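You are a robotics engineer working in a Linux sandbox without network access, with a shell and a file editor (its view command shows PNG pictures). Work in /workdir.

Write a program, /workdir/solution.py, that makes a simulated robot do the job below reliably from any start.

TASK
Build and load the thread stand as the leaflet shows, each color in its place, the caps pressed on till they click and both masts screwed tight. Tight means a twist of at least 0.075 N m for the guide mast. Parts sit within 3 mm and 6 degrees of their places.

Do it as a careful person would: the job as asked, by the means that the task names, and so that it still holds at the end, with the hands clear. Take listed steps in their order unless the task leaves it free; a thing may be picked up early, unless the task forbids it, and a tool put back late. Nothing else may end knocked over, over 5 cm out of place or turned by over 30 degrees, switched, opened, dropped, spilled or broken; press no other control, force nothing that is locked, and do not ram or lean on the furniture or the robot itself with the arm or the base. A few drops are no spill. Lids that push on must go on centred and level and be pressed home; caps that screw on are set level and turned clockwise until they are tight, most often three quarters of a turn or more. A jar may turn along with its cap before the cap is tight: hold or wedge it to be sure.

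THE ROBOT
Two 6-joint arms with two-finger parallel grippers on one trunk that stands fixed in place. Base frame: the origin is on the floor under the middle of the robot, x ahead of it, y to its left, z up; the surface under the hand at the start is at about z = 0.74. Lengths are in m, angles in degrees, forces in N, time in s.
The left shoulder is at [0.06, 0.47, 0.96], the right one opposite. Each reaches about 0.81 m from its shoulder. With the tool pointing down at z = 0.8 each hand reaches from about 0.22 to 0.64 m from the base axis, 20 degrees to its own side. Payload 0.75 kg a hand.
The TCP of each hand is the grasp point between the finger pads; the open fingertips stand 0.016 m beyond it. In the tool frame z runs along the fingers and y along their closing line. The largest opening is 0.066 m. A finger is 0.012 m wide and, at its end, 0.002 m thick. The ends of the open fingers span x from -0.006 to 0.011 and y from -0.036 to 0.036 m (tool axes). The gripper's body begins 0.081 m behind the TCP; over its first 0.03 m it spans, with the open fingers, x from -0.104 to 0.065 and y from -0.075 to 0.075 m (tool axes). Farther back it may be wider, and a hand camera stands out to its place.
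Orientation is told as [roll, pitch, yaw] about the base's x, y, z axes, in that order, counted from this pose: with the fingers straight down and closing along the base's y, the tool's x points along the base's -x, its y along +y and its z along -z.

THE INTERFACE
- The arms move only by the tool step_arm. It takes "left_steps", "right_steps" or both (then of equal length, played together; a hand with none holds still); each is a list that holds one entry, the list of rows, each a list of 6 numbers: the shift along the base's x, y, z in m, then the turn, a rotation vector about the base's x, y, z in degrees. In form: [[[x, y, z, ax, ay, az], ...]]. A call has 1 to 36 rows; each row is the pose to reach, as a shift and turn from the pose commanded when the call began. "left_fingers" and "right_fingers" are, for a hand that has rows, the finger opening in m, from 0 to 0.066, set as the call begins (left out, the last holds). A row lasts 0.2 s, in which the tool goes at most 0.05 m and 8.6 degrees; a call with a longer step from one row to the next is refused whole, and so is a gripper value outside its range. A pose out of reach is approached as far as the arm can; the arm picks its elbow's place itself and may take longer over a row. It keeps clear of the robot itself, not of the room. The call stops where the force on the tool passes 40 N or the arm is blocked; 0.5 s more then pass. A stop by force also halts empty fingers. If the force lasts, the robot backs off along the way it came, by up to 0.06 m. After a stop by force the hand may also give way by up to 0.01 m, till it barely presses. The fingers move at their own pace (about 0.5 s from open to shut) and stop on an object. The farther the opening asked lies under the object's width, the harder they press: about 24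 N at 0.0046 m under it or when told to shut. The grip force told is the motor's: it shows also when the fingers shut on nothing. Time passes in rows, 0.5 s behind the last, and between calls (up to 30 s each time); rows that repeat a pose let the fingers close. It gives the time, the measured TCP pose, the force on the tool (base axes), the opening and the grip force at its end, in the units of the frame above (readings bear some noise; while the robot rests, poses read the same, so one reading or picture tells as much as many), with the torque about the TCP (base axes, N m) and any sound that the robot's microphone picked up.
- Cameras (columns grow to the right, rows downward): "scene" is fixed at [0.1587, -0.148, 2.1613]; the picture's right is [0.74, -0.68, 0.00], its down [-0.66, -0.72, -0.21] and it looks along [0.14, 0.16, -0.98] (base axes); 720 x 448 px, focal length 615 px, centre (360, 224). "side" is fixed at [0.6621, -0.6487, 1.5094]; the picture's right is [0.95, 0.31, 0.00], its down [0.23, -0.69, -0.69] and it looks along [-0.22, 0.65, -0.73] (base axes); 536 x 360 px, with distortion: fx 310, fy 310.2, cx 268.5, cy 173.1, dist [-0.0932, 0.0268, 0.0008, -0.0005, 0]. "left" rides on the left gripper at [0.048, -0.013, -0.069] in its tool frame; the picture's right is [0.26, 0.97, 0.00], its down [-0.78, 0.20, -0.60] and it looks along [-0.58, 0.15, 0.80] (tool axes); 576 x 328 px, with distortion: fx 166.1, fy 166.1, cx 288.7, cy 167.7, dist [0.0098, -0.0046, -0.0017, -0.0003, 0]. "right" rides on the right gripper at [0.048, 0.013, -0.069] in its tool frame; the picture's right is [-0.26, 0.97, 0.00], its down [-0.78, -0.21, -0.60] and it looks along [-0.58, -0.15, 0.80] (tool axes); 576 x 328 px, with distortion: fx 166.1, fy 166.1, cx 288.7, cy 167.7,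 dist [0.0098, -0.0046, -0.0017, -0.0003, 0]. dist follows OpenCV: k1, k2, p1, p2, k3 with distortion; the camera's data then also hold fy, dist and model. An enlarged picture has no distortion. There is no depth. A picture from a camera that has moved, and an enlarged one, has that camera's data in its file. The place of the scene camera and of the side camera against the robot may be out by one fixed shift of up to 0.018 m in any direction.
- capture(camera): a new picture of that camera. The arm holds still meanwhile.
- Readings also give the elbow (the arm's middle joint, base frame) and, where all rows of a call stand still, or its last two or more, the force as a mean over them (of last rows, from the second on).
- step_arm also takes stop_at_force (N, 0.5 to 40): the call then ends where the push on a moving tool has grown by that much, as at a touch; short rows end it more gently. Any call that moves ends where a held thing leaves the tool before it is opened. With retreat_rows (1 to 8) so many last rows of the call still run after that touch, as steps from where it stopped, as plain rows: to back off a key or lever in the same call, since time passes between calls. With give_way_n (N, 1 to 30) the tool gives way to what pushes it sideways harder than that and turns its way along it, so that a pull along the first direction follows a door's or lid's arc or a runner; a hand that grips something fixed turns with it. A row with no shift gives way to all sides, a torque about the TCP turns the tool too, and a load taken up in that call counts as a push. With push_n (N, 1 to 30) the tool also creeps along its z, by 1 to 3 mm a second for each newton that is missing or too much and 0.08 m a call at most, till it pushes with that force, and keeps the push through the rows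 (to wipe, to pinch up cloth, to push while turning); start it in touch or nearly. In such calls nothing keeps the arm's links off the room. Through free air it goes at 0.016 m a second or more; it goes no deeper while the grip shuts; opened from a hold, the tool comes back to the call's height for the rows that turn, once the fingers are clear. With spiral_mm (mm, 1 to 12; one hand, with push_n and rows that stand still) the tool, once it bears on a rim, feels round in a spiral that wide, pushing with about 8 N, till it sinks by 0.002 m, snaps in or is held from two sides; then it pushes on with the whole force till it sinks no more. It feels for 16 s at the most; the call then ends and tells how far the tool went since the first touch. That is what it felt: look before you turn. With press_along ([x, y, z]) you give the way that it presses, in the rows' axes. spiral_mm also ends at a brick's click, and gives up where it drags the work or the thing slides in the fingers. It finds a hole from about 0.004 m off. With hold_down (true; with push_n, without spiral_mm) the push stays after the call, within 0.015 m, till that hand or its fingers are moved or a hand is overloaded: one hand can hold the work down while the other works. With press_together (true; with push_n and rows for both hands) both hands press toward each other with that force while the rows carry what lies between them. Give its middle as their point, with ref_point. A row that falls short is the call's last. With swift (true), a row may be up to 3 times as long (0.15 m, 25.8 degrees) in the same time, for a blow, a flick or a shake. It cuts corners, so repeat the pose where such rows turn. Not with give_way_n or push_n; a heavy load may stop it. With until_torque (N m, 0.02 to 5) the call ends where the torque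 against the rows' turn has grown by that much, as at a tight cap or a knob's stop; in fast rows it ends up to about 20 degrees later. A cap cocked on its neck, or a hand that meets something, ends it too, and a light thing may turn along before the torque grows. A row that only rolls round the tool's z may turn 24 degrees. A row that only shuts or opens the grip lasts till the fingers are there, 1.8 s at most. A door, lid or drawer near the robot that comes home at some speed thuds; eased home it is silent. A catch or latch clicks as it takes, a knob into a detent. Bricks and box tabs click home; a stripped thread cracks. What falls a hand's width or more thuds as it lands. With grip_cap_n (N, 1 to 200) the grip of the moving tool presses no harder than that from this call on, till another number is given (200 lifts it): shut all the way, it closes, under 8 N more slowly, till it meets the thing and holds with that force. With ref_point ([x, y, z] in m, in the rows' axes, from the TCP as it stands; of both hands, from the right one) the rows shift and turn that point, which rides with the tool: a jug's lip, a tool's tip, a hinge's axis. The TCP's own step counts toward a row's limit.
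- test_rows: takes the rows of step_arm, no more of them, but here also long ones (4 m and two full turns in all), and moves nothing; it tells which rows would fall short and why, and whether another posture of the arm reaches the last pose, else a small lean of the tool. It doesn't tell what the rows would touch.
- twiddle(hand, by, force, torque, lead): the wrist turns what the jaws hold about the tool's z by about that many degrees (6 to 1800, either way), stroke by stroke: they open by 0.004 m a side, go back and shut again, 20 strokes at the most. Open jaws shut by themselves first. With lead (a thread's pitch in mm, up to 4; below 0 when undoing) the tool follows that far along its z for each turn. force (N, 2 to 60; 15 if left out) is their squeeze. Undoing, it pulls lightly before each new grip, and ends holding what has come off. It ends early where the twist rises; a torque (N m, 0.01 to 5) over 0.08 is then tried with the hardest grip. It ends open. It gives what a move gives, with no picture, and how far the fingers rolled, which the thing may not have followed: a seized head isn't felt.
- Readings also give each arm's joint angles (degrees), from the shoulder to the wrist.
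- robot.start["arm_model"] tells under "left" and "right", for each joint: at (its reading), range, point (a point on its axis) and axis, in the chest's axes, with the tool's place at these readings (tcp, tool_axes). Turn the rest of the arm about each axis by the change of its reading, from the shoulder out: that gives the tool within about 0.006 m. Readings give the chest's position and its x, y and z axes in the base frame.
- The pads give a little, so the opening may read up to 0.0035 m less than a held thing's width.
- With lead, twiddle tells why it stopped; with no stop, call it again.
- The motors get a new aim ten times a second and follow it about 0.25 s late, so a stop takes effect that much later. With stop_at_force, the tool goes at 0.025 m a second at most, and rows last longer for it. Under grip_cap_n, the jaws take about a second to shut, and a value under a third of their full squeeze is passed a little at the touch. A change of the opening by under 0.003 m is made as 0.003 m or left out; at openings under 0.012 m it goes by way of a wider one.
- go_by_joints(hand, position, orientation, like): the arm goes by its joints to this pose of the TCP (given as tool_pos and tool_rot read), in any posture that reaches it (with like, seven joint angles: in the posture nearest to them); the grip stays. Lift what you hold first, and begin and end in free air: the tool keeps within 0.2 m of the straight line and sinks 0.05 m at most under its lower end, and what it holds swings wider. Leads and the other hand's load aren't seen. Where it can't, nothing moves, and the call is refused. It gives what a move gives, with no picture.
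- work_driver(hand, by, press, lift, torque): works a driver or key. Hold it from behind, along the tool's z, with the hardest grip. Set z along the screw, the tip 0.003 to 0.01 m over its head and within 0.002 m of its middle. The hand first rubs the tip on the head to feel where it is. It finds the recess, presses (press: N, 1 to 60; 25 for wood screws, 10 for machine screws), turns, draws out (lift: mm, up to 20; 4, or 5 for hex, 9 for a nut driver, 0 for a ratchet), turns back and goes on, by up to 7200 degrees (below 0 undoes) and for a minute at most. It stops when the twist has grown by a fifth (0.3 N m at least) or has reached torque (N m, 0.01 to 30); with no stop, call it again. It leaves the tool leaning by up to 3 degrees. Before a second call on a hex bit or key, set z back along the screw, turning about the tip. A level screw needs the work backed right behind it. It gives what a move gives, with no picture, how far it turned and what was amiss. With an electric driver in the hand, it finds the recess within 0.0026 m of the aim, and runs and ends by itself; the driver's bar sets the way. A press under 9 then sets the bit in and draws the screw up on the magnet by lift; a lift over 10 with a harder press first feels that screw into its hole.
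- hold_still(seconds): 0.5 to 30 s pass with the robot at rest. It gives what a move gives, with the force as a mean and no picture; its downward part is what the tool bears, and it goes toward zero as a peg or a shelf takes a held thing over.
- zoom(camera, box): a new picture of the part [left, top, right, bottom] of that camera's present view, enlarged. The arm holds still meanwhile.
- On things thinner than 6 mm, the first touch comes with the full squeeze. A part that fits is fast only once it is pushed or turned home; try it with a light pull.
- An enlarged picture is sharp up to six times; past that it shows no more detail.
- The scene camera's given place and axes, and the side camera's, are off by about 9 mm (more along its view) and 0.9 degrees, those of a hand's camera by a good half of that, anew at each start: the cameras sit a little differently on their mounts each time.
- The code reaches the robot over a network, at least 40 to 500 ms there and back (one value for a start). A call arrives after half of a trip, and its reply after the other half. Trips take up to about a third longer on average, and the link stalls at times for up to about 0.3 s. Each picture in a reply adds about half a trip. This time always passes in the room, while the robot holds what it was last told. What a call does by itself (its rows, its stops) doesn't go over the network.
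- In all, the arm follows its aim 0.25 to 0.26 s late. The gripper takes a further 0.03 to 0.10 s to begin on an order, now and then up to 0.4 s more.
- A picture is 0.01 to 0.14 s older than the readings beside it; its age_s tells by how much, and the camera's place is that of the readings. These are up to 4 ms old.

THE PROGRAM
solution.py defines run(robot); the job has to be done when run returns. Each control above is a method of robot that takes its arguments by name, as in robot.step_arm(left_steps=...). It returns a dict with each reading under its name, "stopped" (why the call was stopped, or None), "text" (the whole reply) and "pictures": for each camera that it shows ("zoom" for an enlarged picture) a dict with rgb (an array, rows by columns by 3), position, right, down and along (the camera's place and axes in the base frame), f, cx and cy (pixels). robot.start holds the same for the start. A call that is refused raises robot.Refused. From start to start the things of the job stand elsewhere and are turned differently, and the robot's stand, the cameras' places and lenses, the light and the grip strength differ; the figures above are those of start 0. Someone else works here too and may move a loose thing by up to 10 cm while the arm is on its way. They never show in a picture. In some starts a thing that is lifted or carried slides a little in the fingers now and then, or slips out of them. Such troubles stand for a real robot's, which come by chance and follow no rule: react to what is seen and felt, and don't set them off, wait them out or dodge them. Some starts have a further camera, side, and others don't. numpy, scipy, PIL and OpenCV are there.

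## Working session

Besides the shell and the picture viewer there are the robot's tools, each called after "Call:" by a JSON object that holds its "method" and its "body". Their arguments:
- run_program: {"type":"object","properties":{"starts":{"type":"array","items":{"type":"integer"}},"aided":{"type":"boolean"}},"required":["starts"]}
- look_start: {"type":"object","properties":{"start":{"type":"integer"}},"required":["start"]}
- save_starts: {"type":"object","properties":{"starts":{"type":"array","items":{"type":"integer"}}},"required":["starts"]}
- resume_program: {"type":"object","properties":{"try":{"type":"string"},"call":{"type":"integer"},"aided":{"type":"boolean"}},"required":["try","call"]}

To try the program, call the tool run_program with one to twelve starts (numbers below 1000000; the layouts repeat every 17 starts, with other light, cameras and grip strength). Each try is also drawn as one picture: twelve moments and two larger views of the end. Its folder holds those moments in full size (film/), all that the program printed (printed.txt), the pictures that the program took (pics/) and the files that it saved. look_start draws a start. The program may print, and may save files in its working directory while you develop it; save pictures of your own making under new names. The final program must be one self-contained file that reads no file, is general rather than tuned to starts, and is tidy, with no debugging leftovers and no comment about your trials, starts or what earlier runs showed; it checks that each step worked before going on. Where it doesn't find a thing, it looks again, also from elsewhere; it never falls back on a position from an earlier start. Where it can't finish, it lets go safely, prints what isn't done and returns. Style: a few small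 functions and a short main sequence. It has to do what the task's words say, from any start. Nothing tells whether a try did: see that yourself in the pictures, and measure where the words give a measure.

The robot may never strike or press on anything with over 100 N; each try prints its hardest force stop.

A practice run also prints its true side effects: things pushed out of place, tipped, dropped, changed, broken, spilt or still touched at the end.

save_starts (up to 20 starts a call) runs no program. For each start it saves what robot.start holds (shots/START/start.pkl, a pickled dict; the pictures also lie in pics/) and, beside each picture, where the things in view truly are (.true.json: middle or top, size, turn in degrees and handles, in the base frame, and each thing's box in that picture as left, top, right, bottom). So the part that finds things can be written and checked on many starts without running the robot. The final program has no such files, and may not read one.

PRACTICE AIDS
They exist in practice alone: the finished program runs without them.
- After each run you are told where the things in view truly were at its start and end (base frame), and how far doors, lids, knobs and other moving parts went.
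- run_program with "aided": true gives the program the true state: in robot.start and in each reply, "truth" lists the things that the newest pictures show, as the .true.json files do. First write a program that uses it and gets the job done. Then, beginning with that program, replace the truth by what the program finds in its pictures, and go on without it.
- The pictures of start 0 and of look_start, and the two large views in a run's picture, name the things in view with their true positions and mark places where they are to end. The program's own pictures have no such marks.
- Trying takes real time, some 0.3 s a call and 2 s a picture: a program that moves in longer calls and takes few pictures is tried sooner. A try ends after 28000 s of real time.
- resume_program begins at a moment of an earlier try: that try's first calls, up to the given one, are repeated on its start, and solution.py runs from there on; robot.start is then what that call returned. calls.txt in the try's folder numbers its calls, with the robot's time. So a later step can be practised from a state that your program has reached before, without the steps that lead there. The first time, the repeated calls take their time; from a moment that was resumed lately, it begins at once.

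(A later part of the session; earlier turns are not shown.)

```bash
cd /workdir; cat src/66_survey.py src/68_look.py
```

```text
# ---------------------------------------------------------------- finding things from above

CELL, CELLS, CORNER = 2 * MM, (380, 720), np.array([0.2, -0.72])
# For each kind, in the order in which they are sought: how many lie on the table, how their colour stands out,
# and the least score that counts as finding one.
Sought = namedtuple('Sought', 'count cue least')
SOUGHT = {'base': Sought(1, 'large', 0.92), 'leaflet': Sought(1, 'large', 0.9), 'guide': Sought(1, 'pale', 1.05),
          'block': Sought(1, None, 0.8), 'cap': Sought(2, 'orange', 1.0), 'cone': Sought(3, 'odd', 0.92),
          'seat': Sought(3, 'pale', 0.95), 'reel': Sought(2, 'pale', 0.95), 'mast': Sought(2, 'pale', 0.88),
          'bobbin': Sought(1, 'pale', 1.0), 'cone pin': Sought(0, 'new', 0.85), 'spool pin': Sought(0, 'new', 0.85)}
# A place that a search turns up: its score, the merit of the outline there, and what is needed to fit it once more.
Finding = namedtuple('Finding', 'score merit middle pose near view')


def mosaic(rig, camera):
    """A camera's whole view at three times its resolution."""
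    lens = rig.lens[camera]
    whole = {key: 3 * lens[key] for key in ('f', 'cx', 'cy')}
    height, width = lens['rgb'].shape[:2]
    rgb = np.zeros((3 * height, 3 * width, 3), np.uint8)
    for i, j in np.ndindex(3, 3):
        corners = [max(i * width // 3 - 2, 0), max(j * height // 3 - 2, 0),
                   min((i + 1) * width // 3 + 2, width), min((j + 1) * height // 3 + 2, height)]
        tile = rig.robot.zoom(camera=camera, box=corners)['pictures']['zoom']
        k = whole['f'] / tile['f']
        M = np.array([[k, 0, whole['cx'] - 0.5 - k * (tile['cx'] - 0.5)], [0, k, whole['cy'] - 0.5 - k * (tile['cy'] - 0.5)]])
        cv2.warpAffine(tile['rgb'], M, rgb.shape[1::-1], rgb, borderMode=cv2.BORDER_TRANSPARENT)
    return view_of(camera, {**whole, 'rgb': rgb})


def resting(kind, known=None):
    """The poses in which a thing may rest on the table, with its middle over the origin.

    One that was known in a pose before may have fallen since, or else has about kept its way.
    """
    shape, floor = SHAPES[kind], TABLE + (kind == 'guide') * REST_TOP * MM / (1 if known is None else 2)
    span, step = {'leaflet': 40, 'guide': 90}.get(kind, 180) * DEG, 4 * MM / shape.radius
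    yaws = np.arange(-span, span, step)
    if kind in ROUND:
        lying = min((about(1, a * DEG) for a in np.arange(90, 135, 0.5)),
                    key=lambda R: R[2] @ shape.middle - (shape.points @ R[2]).min())
        ways = [np.eye(3)] * (kind != 'mast' or known is not None)
        ways += [about(2, yaw) @ lying for yaw in yaws if kind == 'mast' or known is not None]
    elif known is None or kind == 'guide':
        ways = [about(2, yaw) for yaw in yaws]
    else:
        ways = [about(2, yaw_of(known) + yaw) for yaw in yaws if abs(yaw) < 50 * DEG]
    return [frame([*-(R @ shape.middle)[:2], floor - (shape.points @ R[2]).min()], R) for R in ways]


class Scan:
    """Slides the shapes of things over the table, as one view shows it."""

    def __init__(self, view, world):
        self.world = world
        self.view = View(view.camera, cv2.pyrDown(view.rgb), view.f / 2, view.centre / 2)
        hue = np.uint8(np.clip(self.view.hue() * 200 + 128, 1, 255))
        middle = self.sample(hue, TABLE)[75:250, 110:610]
        wood = np.median(middle[middle.all(2)] if middle.any() else np.vstack(hue), 0)
        around = np.dstack([cv2.medianBlur(h, 61) for h in cv2.split(hue)])
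        change = hue - np.float32(around)
        colours = {'large': norm(hue - wood, axis=2), 'odd': norm(change, axis=2), 'orange': change[..., 0]}
        earlier = world.backdrop if view.camera == 'scene' else None
        colours['new'] = colours['odd'] if earlier is None else 2 * norm(self.view.lab - earlier, axis=2) - 8
        self.cues = {name: np.uint8(np.clip(2 * strength, 0, 64)) for name, strength in colours.items()}
        self.cues['pale'] = cv2.subtract(self.cues['odd'], self.cues['orange'])
        self.cues.update({'not ' + name: 64 - self.cues[name] for name in ('large', 'odd', 'new')})
        tensor, axes = edge_tensor(self.view.lab, 1), self.back()[:2, :2]
        for way, a in enumerate(np.arange(12) * np.pi / 12):
            self.cues[way] = np.uint8(np.minimum(across(tensor, np.float32(unit(axes @ [-np.sin(a), np.cos(a)]))), 8) * 8)
        self.free = np.ones(hue.shape[:2], np.uint8)

    def back(self):
        return inv(self.world.camera(self.view.camera))

    def sample(self, image, height):
        """The image as it falls on the grid at this height."""
        K = np.c_[np.eye(3, 2) * self.view.f, np.r_[self.view.centre, 1]]
        H = K @ self.back()[:3] @ np.c_[[0, CELL, 0, 0], [CELL, 0, 0, 0], np.r_[CORNER, height, 1]]
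        before = np.add.outer(np.arange(CELLS[0]) * H[2, 1], np.arange(CELLS[1]) * H[2, 0]) + H[2, 2] > 0
        return (cv2.warpPerspective(image, H, CELLS[::-1], flags=cv2.INTER_NEAREST | cv2.WARP_INVERSE_MAP).T * before.T).T

    def cover(self, shape, pose):
        """Leaves out what a known thing accounts for."""
        for points in shape.surfaces:
            seen = put(self.back() @ pose, points)
            if (seen[:, 2] > 0.01).any():
                hull = cv2.convexHull(self.view.pixels(seen[seen[:, 2] > 0.01]).astype(np.int32))
                cv2.fillConvexPoly(self.free, hull, 0)
                cv2.polylines(self.free, [hull], True, 0, 2)

    def is_free(self, shape, pose):
        uv = self.view.pixels(put(self.back() @ pose, shape.points))
        u, v = uv[self.view.shows(uv)].astype(int).T
        return len(u) > 0 and self.free[v, u].mean() > 0.6

    def table(self):
        """Points of the table's top, well within its edges."""
        wood = cv2.morphologyEx(np.uint8(self.sample(self.cues['not large'], TABLE) > 26), cv2.MORPH_OPEN, np.ones((9, 9)))
        _, labels, stats, _ = cv2.connectedComponentsWithStats(wood)
        hull = cv2.convexHull(cv2.findNonZero(np.uint8(labels == 1 + stats[1:, 4].argmax())))
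        inner = cv2.erode(cv2.fillConvexPoly(0 * wood, hull, 1), np.ones((41, 41)), borderValue=0)
        return np.insert(CORNER + np.argwhere(inner[::20, ::20]) * 20 * CELL, 2, TABLE, 1)

    def candidates(self, kind, rests, count):
        """Merit and pose of the best few places for a thing that lies in one of the poses rests."""
        free = self.free * (SOUGHT[kind].cue != 'new' or cv2.dilate(self.cues['new'], np.ones((3, 3))) > 16)

        @lru_cache(80)
        def layer(cue, height):
            return np.uint16(self.sample(self.cues[cue] * ('not' in str(cue) or free), height))

        (nx, ny), best, which = CELLS, np.zeros(CELLS, np.uint16), np.zeros(CELLS, int)
        for i, rest in enumerate(rests):
            merit, tests = np.zeros_like(best), probes(kind, rest)
            for (x, y, z), cue in tests:
                dx, dy = round(x / CELL), round(y / CELL)
                merit[max(-dx, 0):nx - max(dx, 0), max(-dy, 0):ny - max(dy, 0)] += \
                    layer(cue, round(z / 0.008) * 0.008)[max(dx, 0):nx + min(dx, 0), max(dy, 0):ny + min(dy, 0)]
            np.putmask(which, merit > best, i)
            np.maximum(best, merit, best)
        peaks = np.argwhere((best == cv2.dilate(best, np.ones((13, 13)))) & (best > 0))
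        peaks = peaks[np.argsort(best[tuple(peaks.T)])[::-1][:count]]
        return [(best[i, j] / len(tests) / 64, frame([*CORNER + np.array([i, j]) * CELL, 0]) @ rests[which[i, j]])
                for i, j in peaks]


def probes(kind, rest):
    """Points of a thing in this pose, each with what shows there from above: an edge's way, the thing or the ground."""
    shape, cue = SHAPES[kind], SOUGHT[kind].cue
    some = lambda rows, count: np.random.default_rng(0).choice(rows[rows[:, 2] < TABLE + 0.1], count)
    points, tangents = shape.edges(put(inv(rest), 9 * UP), 3 * MM)
    points, tangents = put(rest, points), tangents @ rest[:3, :3].T
    ways = np.round(np.arctan2(tangents[:, 1], tangents[:, 0]) / np.pi * 12) % 12
    tests = [(p[:3], p[3]) for p in some(np.c_[points, ways], 70)]
    if cue:
        tests += [(p, cue) for p in some(put(rest, shape.points * ([0.6, 0.6, 1] if kind in ROUND else 1)), 40)]
    if kind in ('mast', 'leaflet', 'cone pin', 'spool pin'):
        beside = np.vstack([points + 5 * MM * np.cross(tangents, side * UP) for side in (1, -1)])
        beside = beside[shape.distance(put(inv(rest), beside)) > 4 * MM]
        tests += [(p, 'not ' + cue.replace('pale', 'odd')) for p in some(beside, 30)]
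    return tests


def on_top(world, camera, shape, pose):
    """The pose, lifted along the line of sight if that meets the base or the block before the table."""
    foot = np.r_[put(pose, shape.middle)[:2], TABLE]
    way = world.camera(camera)[:3, 3] - foot
    for below, top in zip(world.all('base') + world.all('block'), (BASE_TOP, BLOCK_TOP)):
        lift = way * (top * MM / way[2])
        if not world.is_lost(below) and (abs(put(inv(world.pose(below)), foot + lift)[:2]) < below.shape.half[:2]).all():
            return frame(lift) @ pose
    return pose


def findings(world, scan, view, kind, rests, count):
    """The best few places for a thing of this kind, each in the pose that fits best there, the surest first."""
    shape, found = SHAPES[kind], []
    for standing in (True, False):
        for merit, pose in scan.candidates(kind, [rest for rest in rests if is_standing(rest) == standing], count):
            pose = on_top(world, view.camera, shape, pose)
            near = covariance(spread(3, 20 if kind == 'base' else 3, 1, 1.5), inv(pose) @ frame(put(pose, shape.middle)))
            part = view.around(put(scan.back() @ pose, shape.points))
            best = fit(part, shape, scan.back() @ pose, near, world.hiders(view.camera))
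            middle = put(pose @ twist(best.x), shape.middle)
            pose = frame((middle - put(pose, shape.middle)) * [1, 1, 0]) @ pose
            found.append(Finding(merit + best.share / 2, best.merit, middle[:2], pose, near, part))
    rivals = lambda f: [g for g in found if norm(f.middle - g.middle) < 15 * MM and is_standing(g.pose) != is_standing(f.pose)]
    found = [f for f in found if all(g.merit < f.merit for g in rivals(f))]
    trace('scan', kind, '|' + ','.join('%.0f%s' % (100 * f.score, '' if is_standing(f.pose) or kind == 'mast' else 'L') for f in found))  # DEV
    return sorted(found, key=lambda f: -f.score)


def sweep(world, view):
    """Seeks the lost things in the view, the plainest first."""
    scan, first = Scan(view, world), world.table is None
    for hand in SIDE:
        scan.cover(world.hand_shape(hand), world.tool(hand))
    for thing in world.things:
        if not world.is_lost(thing) and thing.kind not in ('base', 'block', 'rests'):
            scan.cover(thing.shape, world.pose(thing))
    for margin in (0.24, 0.12, 0):
        for kind in dict.fromkeys(t.kind for t in world.lost()):
            seekers = [t for t in world.lost() if t.kind == kind]
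            for f in findings(world, scan, view, kind, resting(kind, None if first else seekers[0].pose), 2 * len(seekers) + 3):
                if seekers and f.score > SOUGHT[kind].least + margin and scan.is_free(SHAPES[kind], f.pose):
                    thing = min(seekers, key=lambda t: norm(t.pose[:2, 3] - f.middle))
                    seekers.remove(thing)
                    height, tilt = (8, 6) if kind in ROUND and not first else (5, 2) if kind in SHINY else (0.2, 0.1)
                    world.reset(thing, f.pose)
                    world.loosen(thing, world.doubt(thing, spread(100, height, tilt, 20)))
                    world.see(f.view, thing, 0, near=f.near)
                    scan.cover(thing.shape, world.pose(thing))
    if first:
        world.table, world.backdrop = put(scan.back(), scan.table()), scan.view.lab


# ---------------------------------------------------------------- looking

HUES = {'cone': {'red': (0.8, 0.6), 'yellow': (0, 1), 'blue': (0.2, -1)}, 'reel': {'green': (-0.6, 0.8), 'pink': (0.9, 0.4)}}


def points_of(world, *things):
    return np.vstack([put(world.pose(t), t.shape.points) for t in things])


def swung(world, thing, angle, shift=0.0):
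    """The doubt whether a held thing has swung or shifted between the pads."""
    tool = world.tool(thing.carrier)
    return world.doubt(thing, np.array([shift, 0, shift, 0, angle, 0]), put(tool, PAD), tool)


def slips(world, thing):
    """How a thing may have moved unseen: a little in a hand or in its place, or else along the table."""
    if thing.carrier in SIDE:
        return world.doubt(thing, spread(0.1, 1.5, 0)) + swung(world, thing, 1 * DEG, 0.7 * MM)
    if thing.carrier:
        return world.doubt(thing, spread(0.5, 2, 1.5))
    upright = thing.kind in ROUND and is_standing(thing.pose)
    return world.doubt(thing, spread(4, 0.2, 0.1, 0.01 if upright else 1.5), put(world.pose(thing), thing.shape.middle))


def slides(world, thing, pushed):
    """The moves that a held thing may have made: down between the fingers, and round their closing line.

    Only one that was pushed may have gone up; only such a one, or a mast by its weight, may have swung.
    """
    pose, pad = world.pose(thing), world.tool(thing.carrier) @ frame(PAD)
    down = (pad[:3, 1] * pad[2, 1] - UP) * MM
    swing = 60 if thing.kind == 'mast' else 15 * pushed
    return [inv(pose) @ pad @ frame(R=about(1, angle * DEG)) @ inv(pad) @ frame(down * drop) @ pose
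            for drop in np.arange(-12 * pushed, 29, 2) for angle in np.arange(-swing, swing + 1, 3)]


def turn_round(world, view, thing):
    """Settles which way round a thing lies that looks much the same both ways."""
    middle = frame(put(world.pose(thing), thing.shape.middle))
    move = inv(world.pose(thing)) @ middle @ frame(R=about(2, np.pi)) @ inv(middle) @ world.pose(thing)
    world.rethink(view, thing, [move], 4 * slips(world, thing), 1.1)


def find(world, view, thing, still=False, pushed=False):
    """Whether the thing shows where it should, or where it may have slipped to; None if too much of it is hidden."""
    least = 0.35 if thing.kind in SHINY or thing.carrier in SIDE else 0.52
    if thing.carrier in SIDE and view.camera in SIDE:
        world.rethink(view, thing, slides(world, thing, pushed), slips(world, thing), 1.25)
    if any(world.see(view, thing, least, size ** 2 * slips(world, thing)) for size in ([0] if still else [1] if thing.carrier else [1, 2.5])):
        return True
    return None if world.is_hidden(view, thing) else False


def look(rig, camera, things, points=None, margin=12 * MM, still=None, pushed=False):
    """Takes a picture of the things, or of these points, and tells for each thing whether it was found."""
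    view = rig.picture(camera, points_of(rig.world, *things) if points is None else points, margin)
    return [find(rig.world, view, thing, thing is still, pushed) for thing in things]


def overlook(rig, hand, point, swing=0.0):
    """Brings the hand's camera to where it has the point before it, if it can from the side swing."""
    world = rig.world
    for share, tilt, height in product((1, 0.5, 0), (25, 35, 10, 45, 55, -5), (0.14, 0.2, 0.26)):
        R = leaning(bearing(hand, point) + share * swing, tilt * DEG)
        T = frame(point + R[:, 2] * height / R[2, 2], R)
        q = world.joints(hand, T)
        if joint_room(q) > 4 * DEG and clearance(arm_points(world, hand, q, hand_shape(OPEN).points), obstacles(world)) > 0.03:
            return reach(rig, hand, T, 0, OPEN)
    raise Failed(f'the {hand} camera finds no place to look from')


def free_hand(world, point):
    """The empty hand that is nearest to the point."""
    return min(SIDE.keys() - {t.carrier for t in world.things}, key=lambda hand: norm(SHOULDER[hand] - point))


def visit(rig, thing):
    """Looks at a thing from nearby, from other sides if need be; gives the view in which it was found, if any."""
    world = rig.world
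    point = put(world.pose(thing), thing.shape.middle) - thing.shape.half.min() * UP
    hand = free_hand(world, point)
    for swing in (0, 50, -50):
        overlook(rig, hand, point, swing * DEG)
        view = rig.picture(hand, points_of(world, thing), 25 * MM)
        if not thing.carrier and all(t.carrier is not thing for t in world.things):
            turn_round(world, view, thing)
        if find(world, view, thing):
            return view


def survey(rig):
    """Sees from above which things have left their places, and seeks them and all other lost things."""
    world = rig.world
    for hand in SIDE:
        park(rig, hand)
    view = mosaic(rig, 'scene')
    for thing in world.things:
        if not thing.carrier and thing.kind not in ('rests', 'leaflet') and not world.is_lost(thing):
            if find(world, view.around(put(inv(world.camera('scene')), points_of(world, thing))), thing) is False:
                world.lose(thing)
    sweep(world, view)


def search(rig, thing):
    """Seeks a lost thing with the hands' cameras: where it last was, then all over the table."""
    world = rig.world
    for spot in [thing.pose[:2, 3], *product((0.4, 0.6), (-0.35, -0.1, 0.1, 0.35))]:
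        point = np.r_[spot, TABLE + 0.06]
        if world.is_lost(thing):
            with suppress(Failed):
                overlook(rig, free_hand(world, point), point)
                sweep(world, mosaic(rig, free_hand(world, point)))
    if world.is_lost(thing):
        raise Failed(f'the {thing} was not found')


def locate(rig, thing):
    """Gives a view of the thing from nearby. If it doesn't show where it should, it is sought from above, then closely."""
    for attempt in range(4):
        search(rig, thing)
        view = visit(rig, thing)
        if view:
            return view
        rig.world.lose(thing)
        if attempt == 0:
            survey(rig)
    raise Failed(f'the {thing} was not found')


def calibrate(rig, hand):
    """Learns the errors of an arm and its camera from views of its fingers and of the base."""
    world, tips_seen, views = rig.world, False, 0
    base = world.all('base')[0]
    for swing in (0, 50, -45, 20, -20, 60):
        overlook(rig, hand, put(world.pose(base), base.shape.middle) + [0, 0.05 * SIDE[hand], 0], SIDE[hand] * swing * DEG)
        tips = finger_edges(world.width[hand])
        tips_seen = tips_seen or world.observe(rig.picture(hand, put(world.tool(hand), tips.points), 12 * MM), tips, hand, (), 0.6)
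        if look(rig, hand, [base], margin=40 * MM)[0]:
            views += 1
        else:
            locate(rig, base)
        if tips_seen and views >= 3:
            return
    raise Failed(f'the {hand} camera does not find its fingers or the base')


def hue_of(rig, thing):
    """The colour of the thread on the side of a cone or reel."""
    world, view = rig.world, locate(rig, thing)
    C = inv(world.camera(view.camera)) @ world.pose(thing)
    side = thing.shape.points[abs(thing.shape.points[:, 2] - 25 * MM) < 15 * MM]
    uv = view.pixels(put(C, side[~thing.shape.hides(inv(C)[:3, 3], side, -1 * MM)]))
    return np.median(view.hue()[tuple(uv[view.shows(uv)].astype(int).T[::-1])], 0)


def tell_colours(rig, kind):
    """Gives the cones or reels the names of their colours."""
    things = rig.world.all(kind)
    hues = [unit(hue_of(rig, thing)) for thing in things]
    trace('hue', kind, np.array(hues).ravel())  # DEV
    names = max(permutations(HUES[kind]), key=lambda order: sum(map(np.dot, hues, map(HUES[kind].get, order))))
    for thing, name in zip(things, names):
        thing.colour = name
```

```bash
cd /workdir; cat src/75_handle.py src/80_job.py
```

```text
# ---------------------------------------------------------------- taking and putting

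WIGGLE = [(2 + 0.3 * n, 0.2 * MM * n * np.cos(1.4 * n), 0.2 * MM * n * np.sin(1.4 * n)) for n in range(10)]


def holds(rig, hand, thing):
    return 0.6 < (rig.world.width[hand] / MM + 1.3) / GRIPS[thing.kind][1] < 1.35


def grasp(rig, hand, thing):
    """Shuts the fingers on the thing, which squares it between them."""
    world = rig.world
    rig.fingers(hand, 0)
    trace('grip', thing, '%.1f' % (world.width[hand] / MM))  # DEV
    if not holds(rig, hand, thing):
        rig.fingers(hand, GRIPS[thing.kind][2] * MM)
        raise Failed(f'the fingers missed the {thing}')
    thing.home = world.own(thing), thing.carrier
    world.hand_over(thing, hand)
    tool, free = world.tool(hand), 2 if thing.kind in ROUND else 1
    if not is_standing(world.pose(thing)):
        world.loosen(thing, swung(world, thing, 3 * DEG, 1 * MM))
    world.loosen(thing, world.doubt(thing, np.r_[0.5 * MM, 4 * MM, 0.5 * MM, 8 * DEG, 0.7 * DEG, 8 * DEG], put(tool, PAD), tool))
    point = put(inv(world.own(thing)), PAD) * (np.arange(3) >= free)
    world.insist(lambda x: np.r_[put(world.own(thing, x), point)[1], world.own(thing, x)[1, free:3]], [thing],
                 [0.3 * MM] + [1 * DEG] * (3 - free))


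def take(rig, thing, hold):
    """Comes down on the thing, looking as it goes, and grips it."""
    world, hand = rig.world, hold.hand
    relative = inv(world.pose(thing)) @ hold.tools[0]
    above = points_of(world, thing)[:, 2].max() + 25 * MM - hold.tools[0][2, 3]
    reach(rig, hand, hold.tools[0], max(HOVER, above), GRIPS[thing.kind][2] * MM)
    for height in (15 * MM, 0):
        if look(rig, hand, [thing])[0] is False:
            raise Failed(f'the {thing} is not where it was')
        glide(rig, hand, raised(world.pose(thing) @ relative, height))
    trace('at', fmt(untwist(inv(world.pose(thing) @ relative) @ world.tool(hand))[:3] / MM))  # DEV
    grasp(rig, hand, thing)
    thing.fitting = hold.fitting


def offset(world, thing, site):
    """Where the thing is against its seat."""
    return world.pose(thing)[:3, 3] - site.pose(world)[:3, 3]


def gap(world, thing, site):
    """How high the thing is over its seat; the guide, at its higher end."""
    return offset(world, thing, site)[2] + (thing.kind == 'guide') * abs(world.pose(thing)[2, 1]) * MAST_STUDS[0][1] * MM


def sits(world, thing, site):
    return thing.carrier is site.host and norm(offset(world, thing, site)[:2]) < 3 * MM and gap(world, thing, site) < 2.5 * MM


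def sight(rig, hand, thing, site, pushed=False):
    """Looks at the whole base, then closely at the thing, its site and what is there; tells if they are where they should be."""
    world, host = rig.world, site.host
    if not host:
        return look(rig, hand, [thing], pushed=pushed)[0] is not False
    base = host.carrier or host
    if thing.kind == 'guide':
        return any([all(look(rig, camera, [base, *world.all('mast'), thing], pushed=pushed)[::3]) for camera in (hand, 'scene')])
    stack = [host] + [t for t in world.things if t.carrier is host and t.done] if host.carrier else []
    around = site.pose(world, site.depth)[:3, 3] + 30 * MM * np.r_[np.eye(3)[:2], -np.eye(3)]
    *below, found = (look(rig, hand, [base]) +
                     look(rig, hand, [base, *stack, thing], np.vstack([points_of(world, thing), around]), still=base, pushed=pushed))
    return found is not False and (any(below) or False not in below)


def press(rig, hand, thing, centred, pushes, done):
    """Presses the held thing straight down, push after push, till done(); each is a force and a shift from the tool pose centred.

    Each joint is bent as far as that force would bend it, and what drifts all the same is taken back.
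    """
    world, bias, held = rig.world, 0, rig.world.own(thing)[:3, 3]
    for force, *shift in takewhile(lambda _: not done(), pushes):
        q = world.joints(hand, frame([*shift, world.pose(thing)[2, 3] - put(centred, held)[2]]) @ centred, world.q[hand])
        slopes = jacobian(lambda q: put(forward(hand, q), held), q)[1]
        bias += 0.6 * (q - world.q[hand])
        rig.drive(hand, [q + bias - force * slopes[2] / STIFFNESS], touching=True, pace=0.2)
        trace('press', '%.1f' % force, rig.sounds, fmt((world.pose(thing)[:3, 3] - put(centred, held)) / MM), fmt(rig.reading[hand + '_ft_force']))  # DEV


def lower(rig, thing, hold, site):
    """Carries the thing to its site and lets it down into it; anew, and then a little aside, if it comes to stand on the rim."""
    world, hand = rig.world, hold.hand
    turned = frame(R=(inv(site.pose(world)) @ hold.tools[-1] @ world.own(thing))[:3, :3])
    aim = lambda height, aside=np.zeros(3): frame(aside) @ site.pose(world, height) @ turned @ inv(world.own(thing))
    reach(rig, hand, aim(site.depth), HOVER - 5 * MM)
    if not sight(rig, hand, thing, site):
        raise Failed(f'the {thing} or its place is not where it was')
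    inside = lambda: gap(world, thing, site) < (max(site.depth - 4 * MM, site.short + 2 * MM) if site.host else 8 * MM)
    stroke = (12 if thing.kind == 'guide' else 8) * MM
    for aside in np.outer([0, 0, 1.5, -1.5, 3, -3], about(2, yaw_of(aim(0)))[:, 0] * MM):
        for height in (10 * MM, 7 * MM, 4 * MM):
            glide(rig, hand, aim(site.depth + height, aside))
            sight(rig, hand, thing, site)
            trace('over', fmt(offset(world, thing, site) / MM))  # DEV
            if norm((offset(world, thing, site) - aside)[:2]) < (1.5 * MM if site.host else 5 * MM):
                break
        glide(rig, hand, aim(max(site.depth - stroke, site.short - 2 * MM), aside), touching=True, pace=0.2)
        trace('read', fmt(offset(world, thing, site) / MM), fmt(rig.reading[hand + '_ft_force']))  # DEV
        stuck = not inside()
        if stuck:
            press(rig, hand, thing, aim(site.depth, aside), WIGGLE, inside)
            world.loosen(thing, swung(world, thing, 3 * DEG))
        sight(rig, hand, thing, site, pushed=stuck)
        trace('seen', fmt(offset(world, thing, site) / MM), 'entry %.0f' % (site.depth / MM))  # DEV
        if inside():
            break
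        glide(rig, hand, aim(site.depth + 20 * MM))
    else:
        raise Failed(f'the {thing} does not go in')
    if gap(world, thing, site) > site.short + 1.5 * MM:
        glide(rig, hand, aim(site.short - 2 * MM, aside), touching=True, pace=0.2)
        trace('down', fmt(offset(world, thing, site) / MM), fmt(rig.reading[hand + '_ft_force']))  # DEV


def let_go(rig, hand, thing, site):
    """Opens the fingers, draws back and sees that the thing sits in its site."""
    world = rig.world
    world.hand_over(thing, site.host)
    rig.fingers(hand, GRIPS[thing.kind][2] * MM)
    if site.host:
        world.reset(thing, frame(np.r_[site.xy, 0] * MM + site.seat * UP, about(2, yaw_of(thing.pose))), site.host)
    world.loosen(thing, world.doubt(thing, spread(0.3, 0.4, 1 if 'pin' in thing.kind else 0.4) if site.host else spread(1.5, 1, 1)))
    rise(rig, hand, 30 * MM)
    seen = sight(rig, hand, thing, site)
    trace('left', thing, fmt(offset(world, thing, site) / MM), 'tilt', fmt(world.pose(thing)[:2, 2] / DEG))  # DEV
    if not seen or (site.host and not sits(world, thing, site)):
        raise Failed(f'the {thing} does not sit in its place')




# ---------------------------------------------------------------- the job

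def fell_into_place(rig, thing, site):
    """Whether a dropped thing went into its site, or back to where it came from; if not, it is lost."""
    world, last = rig.world, rig.world.pose(thing)
    for pose, carrier in ((inv(world.pose(site.host)) @ site.pose(world), site.host), thing.home):
        if carrier and norm((world.pose(carrier) @ pose - last)[:2, 3]) < 0.08:
            world.reset(thing, pose, carrier)
            world.loosen(thing, world.doubt(thing, spread(0.5, 3, 1.5)))
            if visit(rig, thing):
                return True
    world.reset(thing, last)
    world.lose(thing)
    return False


def recover(rig, thing, site):
    """Opens the empty hands and finds out where things are."""
    world, opening = rig.world, GRIPS[thing.kind][2] * MM
    if thing.carrier in SIDE and rig.fingers(thing.carrier, 0) < 3 * MM and fell_into_place(rig, thing, site):
        return
    for hand in SIDE:
        if thing.carrier != hand and world.width[hand] < opening - 3 * MM:
            rig.fingers(hand, opening)
    survey(rig)
    locate(rig, thing.carrier if thing.carrier in world.all('block') else world.all('base')[0])
    if thing.carrier not in SIDE:
        locate(rig, thing)


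def advance(rig, thing, site, fasten):
    """Takes the thing up, or puts it in its site or at a stop on the way there. Tells whether it is done."""
    world = rig.world
    if site.host and sits(world, thing, site) and not fasten:
        return True
    engaged = fasten and thing.carrier is site.host and norm(offset(world, thing, site)[:2]) < 3 * MM
    hold, goal = Planner(world, thing).next_leg(site, engaged)
    trace('== leg', thing, hold.hand, 'cost %.1f' % hold.cost, 'goal' if goal is site else 'stop', 'held' if thing.carrier in SIDE else '', 't%.0f' % rig.reading['clock'])  # DEV
    if thing.carrier in SIDE:
        lower(rig, thing, hold, goal)
    else:
        take(rig, thing, hold)
        if not engaged:
            rise(rig, hold.hand, 35 * MM)
            look(rig, hold.hand, [thing])
            return False
    if fasten and goal is site:
        fasten(rig, hold.hand, thing, site)
    let_go(rig, hold.hand, thing, goal)
    return goal is site


def bring(rig, thing, site, fasten=None):
    """Gets the thing into its site, and tries again in another way after a mishap."""
    rig.sounds, mishaps, lately = '', 0, False
    for _ in range(20):
        try:
            if lately:
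                recover(rig, thing, site)
            lately = False
            if advance(rig, thing, site, fasten):
                return
        except Failed as trouble:
            thing.failures += [rig.world.tool(hand) for hand in SIDE]
            mishaps, lately = mishaps + 1, True
            if mishaps > 6:
                raise
            print(f'Trying again, as {trouble}.')
    raise Failed(f'the {thing} does not get to its place')


def clear_way(rig, guide, site):
    """Lays the guide down elsewhere if the masts would bar the way to it."""
    world, every = rig.world, grips('guide', False)
    masts = [(Shape(Lathe([(15, 0), (15, 180)])), Site(site.host, xy, 0, BASE_TOP).pose(world)) for xy in MAST_STUDS]
    now, later = Planner(world, guide), Planner(world, guide, masts)
    if not later.easiest(every, world.pose(guide)):
        starts, ends = now.easiest(every, world.pose(guide), count=16), later.fitting(every, site, 8)
        legs = list(later.detours(starts, ends, later.stops(site, False), np.inf))
        if legs:
            bring(rig, guide, min(legs, key=lambda leg: leg[0])[2])


def prepare(rig):
    """Finds all things, learns the arms' errors and tells the colours."""
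    world = rig.world
    for kind, sought in SOUGHT.items():
        for _ in range(sought.count):
            world.add(kind, frame([0.5, 0, -9]))
    survey(rig)
    search(rig, world.all('base')[0])
    for hand in ('right', 'left'):
        calibrate(rig, hand)
    for thing in world.things:
        if thing.kind in ('base', 'block', 'mast') or (world.is_lost(thing) and thing.kind != 'leaflet'):
            locate(rig, thing)
    world.add('rests', world.pose(world.all('guide')[0]))
    for kind, holes in BLOCK_HOLES.items():
        for xy in holes:
            pin = world.add(kind, frame(np.r_[xy, 6] * MM), world.all('block')[0])
            world.loosen(pin, world.doubt(pin, spread(1, 0.5, 2)))
    for kind in HUES:
        tell_colours(rig, kind)


def fill(rig, kind, sites, colours=None, fasten=None):
    """Brings a thing of the kind to each site, beginning with the site that is farthest from where they lie."""
    world, placed = rig.world, {}
    middle = np.mean([world.pose(t)[:2, 3] for t in world.all(kind)], 0)
    for i in np.argsort([-norm(site.pose(world)[:2, 3] - middle) for site in sites]):
        choice = [t for t in world.all(kind) if not t.done and (not colours or t.colour == colours[i])]
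        placed[i] = min(choice, key=lambda t: norm(offset(world, t, sites[i])))
        bring(rig, placed[i], sites[i], fasten)
        placed[i].done = True
    return [placed[i] for i in range(len(sites))]


def build(rig):
    base = rig.world.all('base')[0]
    pins = fill(rig, 'cone pin', [Site(base, xy, BASE_TOP, PIN_FOOT) for xy in CONE_HOLES])
    fill(rig, 'seat', [Site(pin, (0, 0), 90, 13) for pin in pins])
    fill(rig, 'cone', [Site(pin, (0, 0), 90, 17) for pin in pins], ('red', 'yellow', 'blue'))
    pins = fill(rig, 'spool pin', [Site(base, xy, BASE_TOP, PIN_FOOT) for xy in SPOOL_HOLES])
    fill(rig, 'reel', [Site(pin, (0, 0), 76, 13) for pin in pins], ('green', 'pink'))
    fill(rig, 'cap', [Site(pin, (0, 0), 76, 65, 3) for pin in pins], fasten=click_on)
    fill(rig, 'bobbin', [Site(base, BOBBIN_STUD, 39.5, BASE_TOP, 8)])
    checkpoint(rig, 'masts')  # DEV
    top = Site(base, (35, 0), 195, 181)
    clear_way(rig, rig.world.all('guide')[0], top)
    fill(rig, 'mast', [Site(base, xy, 35, BASE_TOP, 5) for xy in MAST_STUDS], fasten=screw)
    checkpoint(rig, 'guide')  # DEV
    fill(rig, 'guide', [top])


def inspect(rig):
    """Sees from above that the uppermost parts are all still in their places."""
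    world = rig.world
    for hand in SIDE:
        park(rig, hand)
    things = [t for t in world.things if t.kind in ('base', 'cone', 'cap', 'bobbin', 'guide')]
    gone = [t for t, found in zip(things, look(rig, 'scene', things)) if found is False]
    for thing in gone:
        thing.done = False
    if gone:
        raise Failed('not all has stayed in its place')


def set_down(rig, thing):
    """Puts a held thing down at the nearest free stop."""
    planner, here = Planner(rig.world, thing), Site(None, rig.world.pose(thing)[:2, 3] / MM, 0, 0)
    for stop in chain(planner.stops(here, False), planner.stops(here, True)):
        for hold in planner.putting(planner.starts(), stop):
            lower(rig, thing, hold, stop)
            return let_go(rig, hold.hand, thing, stop)


def withdraw(rig):
    """Empties the hands and draws them back."""
    for thing in rig.world.things:
        if thing.carrier in SIDE:
            with suppress(Failed):
                set_down(rig, thing)
    for hand in SIDE:
        with suppress(Failed):
            park(rig, hand)


def run(robot):
    rig = Rig(robot)
    try:
        prepare(rig)
        build(rig)
        inspect(rig)
    except Failed as trouble:
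        undone = [str(t) for t in rig.world.things if t.kind in GRIPS and not t.done]
        print(f'Giving up, as {trouble}. Not in place: {", ".join(undone)}.')
    withdraw(rig)
```

```bash
cd /workdir; cat src/50_world.py src/20_parts.py; cat dev/sw.py dev/sw_all.py dev/cks.py
```

```text
# ---------------------------------------------------------------- the estimate of arms, cameras and things

def spread(flat, height, tilt, yaw=0.01):
    """Standard deviations of a pose, from mm and degrees."""
    return np.r_[np.array([flat, flat, height]) * MM, np.array([tilt, tilt, yaw]) * DEG]


def covariance(deviations, axes):
    """That of a pose whose deviations are told in the frame axes."""
    R = axes[:3, :3]
    A = np.block([[R, np.cross(axes[:3, 3], R.T).T], [0 * R, R]]) * deviations
    return A @ A.T


class Thing:
    """Its pose is kept in the frame of its carrier: a hand's name, another thing, or None for the room."""

    def __init__(self, kind, pose, at, carrier):
        self.kind, self.shape, self.pose, self.at, self.carrier = kind, SHAPES[kind], pose, at, carrier
        self.colour, self.done = None, False
        self.home, self.fitting = None, 0   # the pose and carrier that it was taken from, and its hold's cost at the goal
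        self.failures = []                  # tool poses at which something went wrong with it

    def __str__(self):
        return f'{self.colour} {self.kind}' if self.colour else self.kind


class World:
    """An extended Kalman filter."""

    def __init__(self, scene_pose):
        self.x, self.P = np.zeros(0), np.zeros((0, 0))
        self.arm = {hand: self.extend(ARM_SPREAD) for hand in SIDE}
        self.scene, self.scene_pose = self.extend(spread(12, 16, 0.9, 0.9)), scene_pose
        self.q, self.width, self.mount, self.things = {}, {}, {}, []
        self.table = self.backdrop = None   # points of the table, and how it looked, as first seen from above

    def extend(self, deviations):
        at = np.arange(len(deviations)) + len(self.x)
        self.x, self.P = np.pad(self.x, (0, len(at))), np.pad(self.P, (0, len(at)))
        self.P[at, at] = deviations ** 2
        return at

    def add(self, kind, pose=np.eye(4), carrier=None):
        self.things.append(Thing(kind, pose, self.extend(np.zeros(6)), carrier))
        return self.things[-1]

    def all(self, kind):
        return [t for t in self.things if t.kind == kind]

    def table_points(self):
        return put(self.camera('scene'), self.table)

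    def tool(self, hand, x=None):
        return forward(hand, self.q[hand], (self.x if x is None else x)[self.arm[hand]])

    def camera(self, name, x=None):
        x = self.x if x is None else x
        if name == 'scene':
            return self.scene_pose @ twist(x[self.scene])
        return self.tool(name, x) @ self.mount[name] @ twist(x[self.arm[name]][SEAT])

    def own(self, thing, x=None):
        return thing.pose @ twist((self.x if x is None else x)[thing.at])

    def pose(self, item, x=None):
        if isinstance(item, Thing):
            return self.pose(item.carrier, x) @ self.own(item, x)
        return self.tool(item, x) if item else np.eye(4)

    def columns(self, *items):
        """The entries of the state that these things and cameras depend on."""
        return set().union(*[{*i.at, *self.columns(i.carrier)} if isinstance(i, Thing) else self.arm.get(i, self.scene)
                             for i in items if i])

    def joints(self, hand, T, near=np.zeros(6)):
        return backward(hand, T, self.x[self.arm[hand]], near)

    def moved(self, hand, q):
        """Takes new joint readings; the passing joint errors fade as the arm moves."""
        keep = np.exp(-abs(q - self.q.get(hand, q)).max() / (25 * DEG))
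        at = self.arm[hand][DRIFT]
        self.x[at] *= keep
        self.P[at] *= keep
        self.P[:, at] *= keep
        self.P[at, at] += (1 - keep ** 2) * DRIFT_SPREAD ** 2
        self.q[hand] = q

    def doubt(self, thing, deviations, point=None, axes=np.eye(4)):
        """A covariance of the thing's pose, told along the axes and about a point: its origin, if none is given."""
        pose = self.pose(thing)
        return covariance(deviations, inv(pose) @ frame(pose[:3, 3] if point is None else point, axes[:3, :3]))

    def loosen(self, thing, doubt):
        self.P[np.ix_(thing.at, thing.at)] += doubt

    def reset(self, thing, pose, carrier=None):
        """Forgets where the thing was and takes this pose for certain."""
        thing.pose, thing.carrier = pose, carrier
        self.x[thing.at] = self.P[thing.at] = self.P[:, thing.at] = 0

    def lose(self, thing):
        """Sinks a thing whose place isn't known under the floor, where it is in nobody's way."""
        self.reset(thing, raised(self.pose(thing), -9))

    def is_lost(self, thing):
        return self.pose(thing)[2, 3] < 0

    def lost(self):
        return [t for t in self.things if not t.carrier and self.is_lost(t)]

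    def hand_over(self, thing, carrier, move=np.eye(4)):
        """Gives the thing to a carrier, where it is or after a move in its own frame."""
        pose_of = lambda x: inv(self.pose(carrier, x)) @ self.pose(thing, x) @ move
        pose, F = pose_of(self.x), np.eye(len(self.x))
        F[thing.at] = jacobian(lambda x: untwist(inv(pose) @ pose_of(x)), self.x, self.columns(thing, carrier))[1]
        self.P = F @ self.P @ F.T
        thing.pose, thing.carrier, self.x[thing.at] = pose, carrier, 0

    def update(self, measure, columns, H, h):
        """Takes a measurement of measure(x) in information form: matrix H and vector h."""
        x = self.x
        for _ in range(2):
            value, G = jacobian(measure, x, columns)
            K = self.P @ G.T @ np.linalg.inv(np.eye(len(H)) + H @ G @ self.P @ G.T)
            x = self.x + K @ (h - H @ (value + G @ (self.x - x)))
        P = self.P - K @ H @ G @ self.P
        self.x, self.P = x, (P + P.T) / 2

    def insist(self, measure, items, deviations):
        """Takes the knowledge that measure(x) is about zero."""
        self.update(measure, self.columns(*items), np.diag(np.asarray(deviations) ** -2.0), np.zeros(len(deviations)))

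    def hand_shape(self, hand):
        return hand_shape(round(self.width[hand], 3))

    def hiders(self, camera, *sought):
        """All that may stand between the camera and what is sought."""
        back = inv(self.camera(camera))
        found = [(t.shape, back @ self.pose(t), 0.5 * MM) for t in self.things if t not in sought]
        for hand in SIDE:
            shape = finger_shape(round(self.width[hand] + 4 * MM, 3)) if hand == camera else self.hand_shape(hand)
            found.append((shape, back @ self.tool(hand), 1.5 * MM))
        return found

    def expect(self, camera, item, shape, move=np.eye(4)):
        """The item's pose in the camera's frame, its deviation as the state changes, and the covariance of that.

        Last comes the covariance that no fit gets under.
        """
        C = inv(self.camera(camera)) @ self.pose(item) @ move
        deviation = lambda x: untwist(inv(self.camera(camera, x) @ C) @ self.pose(item, x) @ move)
        G = jacobian(deviation, self.x, self.columns(camera, item))[1]
        ray = put(inv(C), [0, 0, 0]) - shape.middle
        floor = np.diag(spread(0.08, 0.08, 0.1, 0.1) ** 2)
        floor[:3, :3] += np.outer(ray, ray) * 0.003 ** 2
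        return C, deviation, G @ self.P @ G.T + floor, floor

    def observe(self, view, shape, item, hiders, least, doubt=0, near=None):
        """Fits the shape of a thing or hand in the view and takes the fit in, if at least this share of it fits.

        The search covers the covariance near, or else the estimate's own and a doubt whether the thing has moved.
        """
        C, deviation, S, floor = self.expect(view.camera, item, shape)
        search = S + doubt if near is None else near + floor
        x, H, share, _ = fit(view, shape, C, search, hiders)
        pull, soften = np.linalg.solve(search, x), np.linalg.inv(np.eye(6) + H @ floor)
        H, h = soften @ H, soften @ (H @ x + pull)
        moved = evidence(S + doubt, H, h) - evidence(S, H, h)
        trace('see', view, shape, C, x, hiders, share, np.sqrt(x @ pull), item, moved)  # DEV
        if share < least or x @ pull > 36:
            return False
        if moved > 4:
            self.loosen(item, doubt)
        self.update(deviation, self.columns(view.camera, item), H, h)
        return True

    def see(self, view, thing, least, doubt=0, near=None):
        return self.observe(view, thing.shape, thing, self.hiders(view.camera, thing), least, doubt, near)

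    def rethink(self, view, thing, moves, doubt, margin):
        """Moves the thing by one of the moves, in its own frame, if it then fits better by this margin."""
        hiders, C = self.hiders(view.camera, thing), inv(self.camera(view.camera)) @ self.pose(thing)
        moves = [np.eye(4)] + sorted(moves, key=lambda move: -glance(view, thing.shape, C @ move, hiders))[:5]
        fits = [fit(view, thing.shape, C @ move, self.expect(view.camera, thing, thing.shape, move)[2] + doubt, hiders) for move in moves]
        best = max(range(len(fits)), key=lambda i: fits[i].merit)
        trace('rethink', thing, moves[best], fits[0], fits[best])  # DEV
        if fits[best].share > 0.4 and fits[best].merit > margin * fits[0].merit:
            self.hand_over(thing, thing.carrier, moves[best])
            self.loosen(thing, doubt)

    def is_hidden(self, view, thing):
        C = inv(self.camera(view.camera)) @ self.pose(thing)
        shown, whole = [len(view.outline(thing.shape, C, hiders)[0]) for hiders in (self.hiders(view.camera, thing), ())]
        return shown < max(25, whole / 2)


def evidence(S, H, h):
    """The log of how well the covariance S accounts for a measurement in information form."""
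    return (h @ np.linalg.solve(np.linalg.inv(S) + H, h) - np.linalg.slogdet(np.eye(6) + H @ S)[1]) / 2


@lru_cache(None)
def finger_shape(width):
    return Shape(*fingers(width))


@lru_cache(None)
def hand_shape(width):
    return Shape(*PALM, *fingers(width))


# ---------------------------------------------------------------- the parts, each with its origin under its middle

BASE_TOP, BLOCK_TOP, REST_TOP, PIN_FOOT = 21, 24, 12, 8
CONE_HOLES = [(35, 70), (35, 0), (35, -70)]
SPOOL_HOLES = [(-35, 70), (-35, -70)]
MAST_STUDS = [(35, 128), (35, -128)]
BOBBIN_STUD = (-35, 0)
BLOCK_HOLES = {'cone pin': [(25, 50), (25, 0), (25, -50)], 'spool pin': [(-25, 25), (-25, -25)]}

SHAPES = {
    'base': Shape(box(-69.8, 69.8, -149.8, 149.8, 1.8, BASE_TOP - 0.2),
                  *[Lathe([], [(4.2, BASE_TOP, 1.2)], (x, y, 0)) for x, y in CONE_HOLES + SPOOL_HOLES],
                  *[Lathe([(3, 0), (3, 13), (2, 14)], at=(x, y, BASE_TOP)) for x, y in MAST_STUDS],
                  Lathe([(2.8, 0), (2.8, 16), (1.8, 17)], at=(*BOBBIN_STUD, BASE_TOP))),
    'block': Shape(box(-50, 50, -75, 75, 0, BLOCK_TOP),
                   *[Lathe([], [(5.6, BLOCK_TOP, 0)], (x, y, 0)) for holes in BLOCK_HOLES.values() for x, y in holes]),
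    'cone pin': Shape(Lathe([(2.8, 0), (4, 1.2), (4, 88.8), (2.8, 90)])),
    'spool pin': Shape(Lathe([(2.8, 0), (4, 1.2), (4, 65), (3, 65), (3, 75), (2, 76)])),
    'seat': Shape(Lathe([(23, 0), (23, 4), (12.5, 4), (8.85, 32)], [(4.25, 32, 0)])),
    'cone': Shape(Lathe([(21.4, 0), (21.6, 3.8), (16.5, 59.6), (13, 65), (8.65, 65), (8.05, 70)], [(5.85, 70, 0)])),
    'reel': Shape(Lathe([(17, 0), (17, 3), (15.7, 3), (15.7, 47), (17, 47), (17, 50)], [(4.3, 50, 1)])),
    'cap': Shape(Lathe([(18, 0), (18, 3), (8.5, 3), (8.5, 15), (7.5, 16)], [(3.2, 16, 0)])),
    'bobbin': Shape(Lathe([(10.4, 0), (10.4, 0.8), (9.3, 0.8), (9.3, 10.9), (10.4, 10.9), (10.4, 11.7)], [(3.1, 11.7, 1)])),
    'mast': Shape(Lathe([(16, 0), (16, 13.4), (7, 18.8), (7, 160), (4, 160), (4, 173), (3, 174)], [(3.3, 0, -1)])),
    'guide': Shape(box(-11, 11, -142, 142, 0, 8.6), *[Lathe([], [(4.4, 8.6, 0.5)], (0, y, 0)) for _, y in MAST_STUDS],
                   *[Lathe([], [(2.85, 8.6, 0)], (0, y, 0)) for y in (-70, -35, 0, 35, 70)]),
    'rests': Shape(*[box(-30, 30, y - 7, y + 7, -REST_TOP, 0) for y in (95, -95)]),
    'leaflet': Shape(Wedge((0, 8, -215, 215, 0), (150, 158, -215, 215, 265))),
}
ROUND = ('cone pin', 'spool pin', 'seat', 'cone', 'reel', 'cap', 'bobbin', 'mast')
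SHINY = ('cone pin', 'spool pin', 'mast', 'guide')

OPEN = 0.066
PALM = [box(-22, 22, -75, 75, -101, -74), box(-42, 14, -27, 27, -150, -100), box(-30, 30, -40, 40, -215, -140),
        box(-160, -40, -26, 26, -138, -82), box(20, 65, -28, 28, -97, -68)]


def fingers(width, sides=(1, -1)):
    """The solids of the fingers at this opening, in the tool's frame."""
    half = width / MM / 2
    cuts = [(-22, 22, 7.5, 27, -76), (-29, 28, 7, 27, -53), (-23, 26, 5.5, 27, -38), (-2.5, 8.5, 0, 2, 16)]
    return [Wedge(*[(x0, x1, s * (half + y0), s * (half + y1), z) for x0, x1, y0, y1, z in pair])
            for s in sides for pair in zip(cuts, cuts[1:])]


def finger_edges(width):
    """The edges of the fingertips that the hand's own camera sees."""
    lines = [((-0.9, 0, 16), (8.9, 0, 16)), ((-0.9, 0, 16), (-9.5, 2.4, -8)), ((8.9, 2.1, 16), (13, 10.9, -4))]
    return Wire([[(x, s * (width / MM / 2 + y - 0.12), z) for x, y, z in line] for line in lines for s in (1, -1)])

import sys, glob; sys.path.insert(0, '/workdir/dev')
from core import *
import core
def get(run, call):
    rig, e = restore(None, f'/workdir/sw/ck_{run}_{call:04d}.pkl')
    return rig, View(e['camera'], cv2.imdecode(e['rgb'], 1), e['f'], e['centre'])
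PINS = [('040_start102', 386), ('040_start104', 96), ('040_start106', 70), ('040_start106', 324), ('040_start108', 361), ('040_start113', 363), ('040_start116', 70), ('040_start116', 397), ('040_start132', 121)]
"runs the present sweep on the saved moments"
import sys; sys.path.insert(0, '/workdir/dev')
from sw import *
core.TR['draw'] = 0
import io, contextlib
cases = PINS if sys.argv[1] == 'pins' else [(f[-21:-9], int(f[-8:-4])) for f in sorted(glob.glob('/workdir/sw/ck_*.pkl')) if not f.endswith('0011.pkl')]
if sys.argv[1] == 'rest': cases = [c for c in cases if c not in PINS]
tiles = []
for run, call in cases:
    rig, v = get(run, call); _, v0 = get(run, 11); w = rig.world
    w.backdrop = View('scene', cv2.pyrDown(v0.rgb), 1, 0).lab
    lost = [t for t in w.lost() if t.kind != 'leaflet']
    out = io.StringIO()
    with contextlib.redirect_stdout(out): sweep(w, v)
    scans = [l.split('scan ')[1] for l in out.getvalue().splitlines() if 'scan' in l and 'leaflet' not in l]
    print(run[9:], call, v.camera, scans[:1], [(str(t), fmt(put(w.pose(t), t.shape.middle) / MM), 'up %.2f' % w.pose(t)[2, 2]) for t in lost])
    for t in lost:
        if not w.is_lost(t):
            C = inv(w.camera(v.camera)) @ w.pose(t); im = v.rgb.copy()
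            for p in v.outline(t.shape, C, w.hiders(v.camera, t), 5)[1]: cv2.circle(im, tuple(int(c) for c in p * 16), 11, (0, 255, 0), -1, cv2.LINE_AA, 4)
            c = v.pixels(put(C, t.shape.middle)); im = cv2.getRectSubPix(im, (240, 200), tuple(map(float, c)))
            cv2.putText(im, '%s %d' % (run[9:], call), (4, 16), 0, .55, (0, 255, 255), 1, cv2.LINE_AA); tiles.append(im[..., ::-1])
tiles += [0 * tiles[0]] * (-len(tiles) % 5)
cv2.imwrite('/tmp/sw_%s.png' % sys.argv[1], np.vstack([np.hstack(tiles[i:i + 5]) for i in range(0, len(tiles), 5)]))
"cks.py run call: replays and saves world and view before each sweep"
import sys, os, glob, pickle, io, contextlib, re, numpy as np, cv2
run, upto = sys.argv[1], int(sys.argv[2])
d = f'/workdir/runs/{run}/'
G = {'__name__': 'sol'}; exec(compile(open(d + 'solution.py').read(), 'solution.py', 'exec'), G)
log = pickle.load(open(d + 'log.pkl', 'rb'))
zooms = sorted(glob.glob(d + 'pics/*_zoom.png'), key=lambda f: int(os.path.basename(f).split('_')[0]))
class Stop(BaseException): pass
class Refused(Exception): pass
class Fake:
    Refused = Refused
    def __init__(s):
        s.start = G['unpack'](log[0][2]); s.i = s.z = s.refused = 0
    def __getattr__(s, name):
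        def f(**k):
            if s.i >= upto: raise Stop
            n, a, r = log[s.i + 1]
            if name == 'go_by_joints' and (n != name or np.abs(np.subtract(a['like'], k['like'])).max() > 0.2):
                s.refused += 1; raise Refused('replay')
            assert n == name, (s.i, n, name)
            s.i += 1; r = G['unpack'](r); G['TR']['calls'] = s.i
            if n == 'zoom':
                if s.z < len(zooms):
                    im = cv2.imread(zooms[s.z])[..., ::-1].copy()
                    if np.abs(im.astype(int) - r['pictures']['zoom']['rgb']).mean() < 3: r['pictures']['zoom']['rgb'] = im
                s.z += 1
            return r
        return f
G['TR']['draw'] = 0
rigs = []; init = G['Rig'].__init__
def hook(self, robot): rigs.append(self); init(self, robot)
G['Rig'].__init__ = hook
sweep0 = G['sweep']
def sweep(world, view):
    cwd = os.getcwd(); os.chdir('/workdir/sw')
    G['checkpoint'](rigs[0], '%s_%04d' % (run, G['TR']['calls']), camera=view.camera, rgb=cv2.imencode('.png', view.rgb)[1], f=view.f, centre=view.centre)
    os.chdir(cwd); return sweep0(world, view)
G['sweep'] = sweep
os.chdir('/tmp'); fake = Fake()
main = G['run'].__closure__[0].cell_contents
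with contextlib.redirect_stdout(open('/tmp/ck_%s_%d.txt' % (run, upto), 'w')):
    try: main(fake)
    except Stop: pass
```

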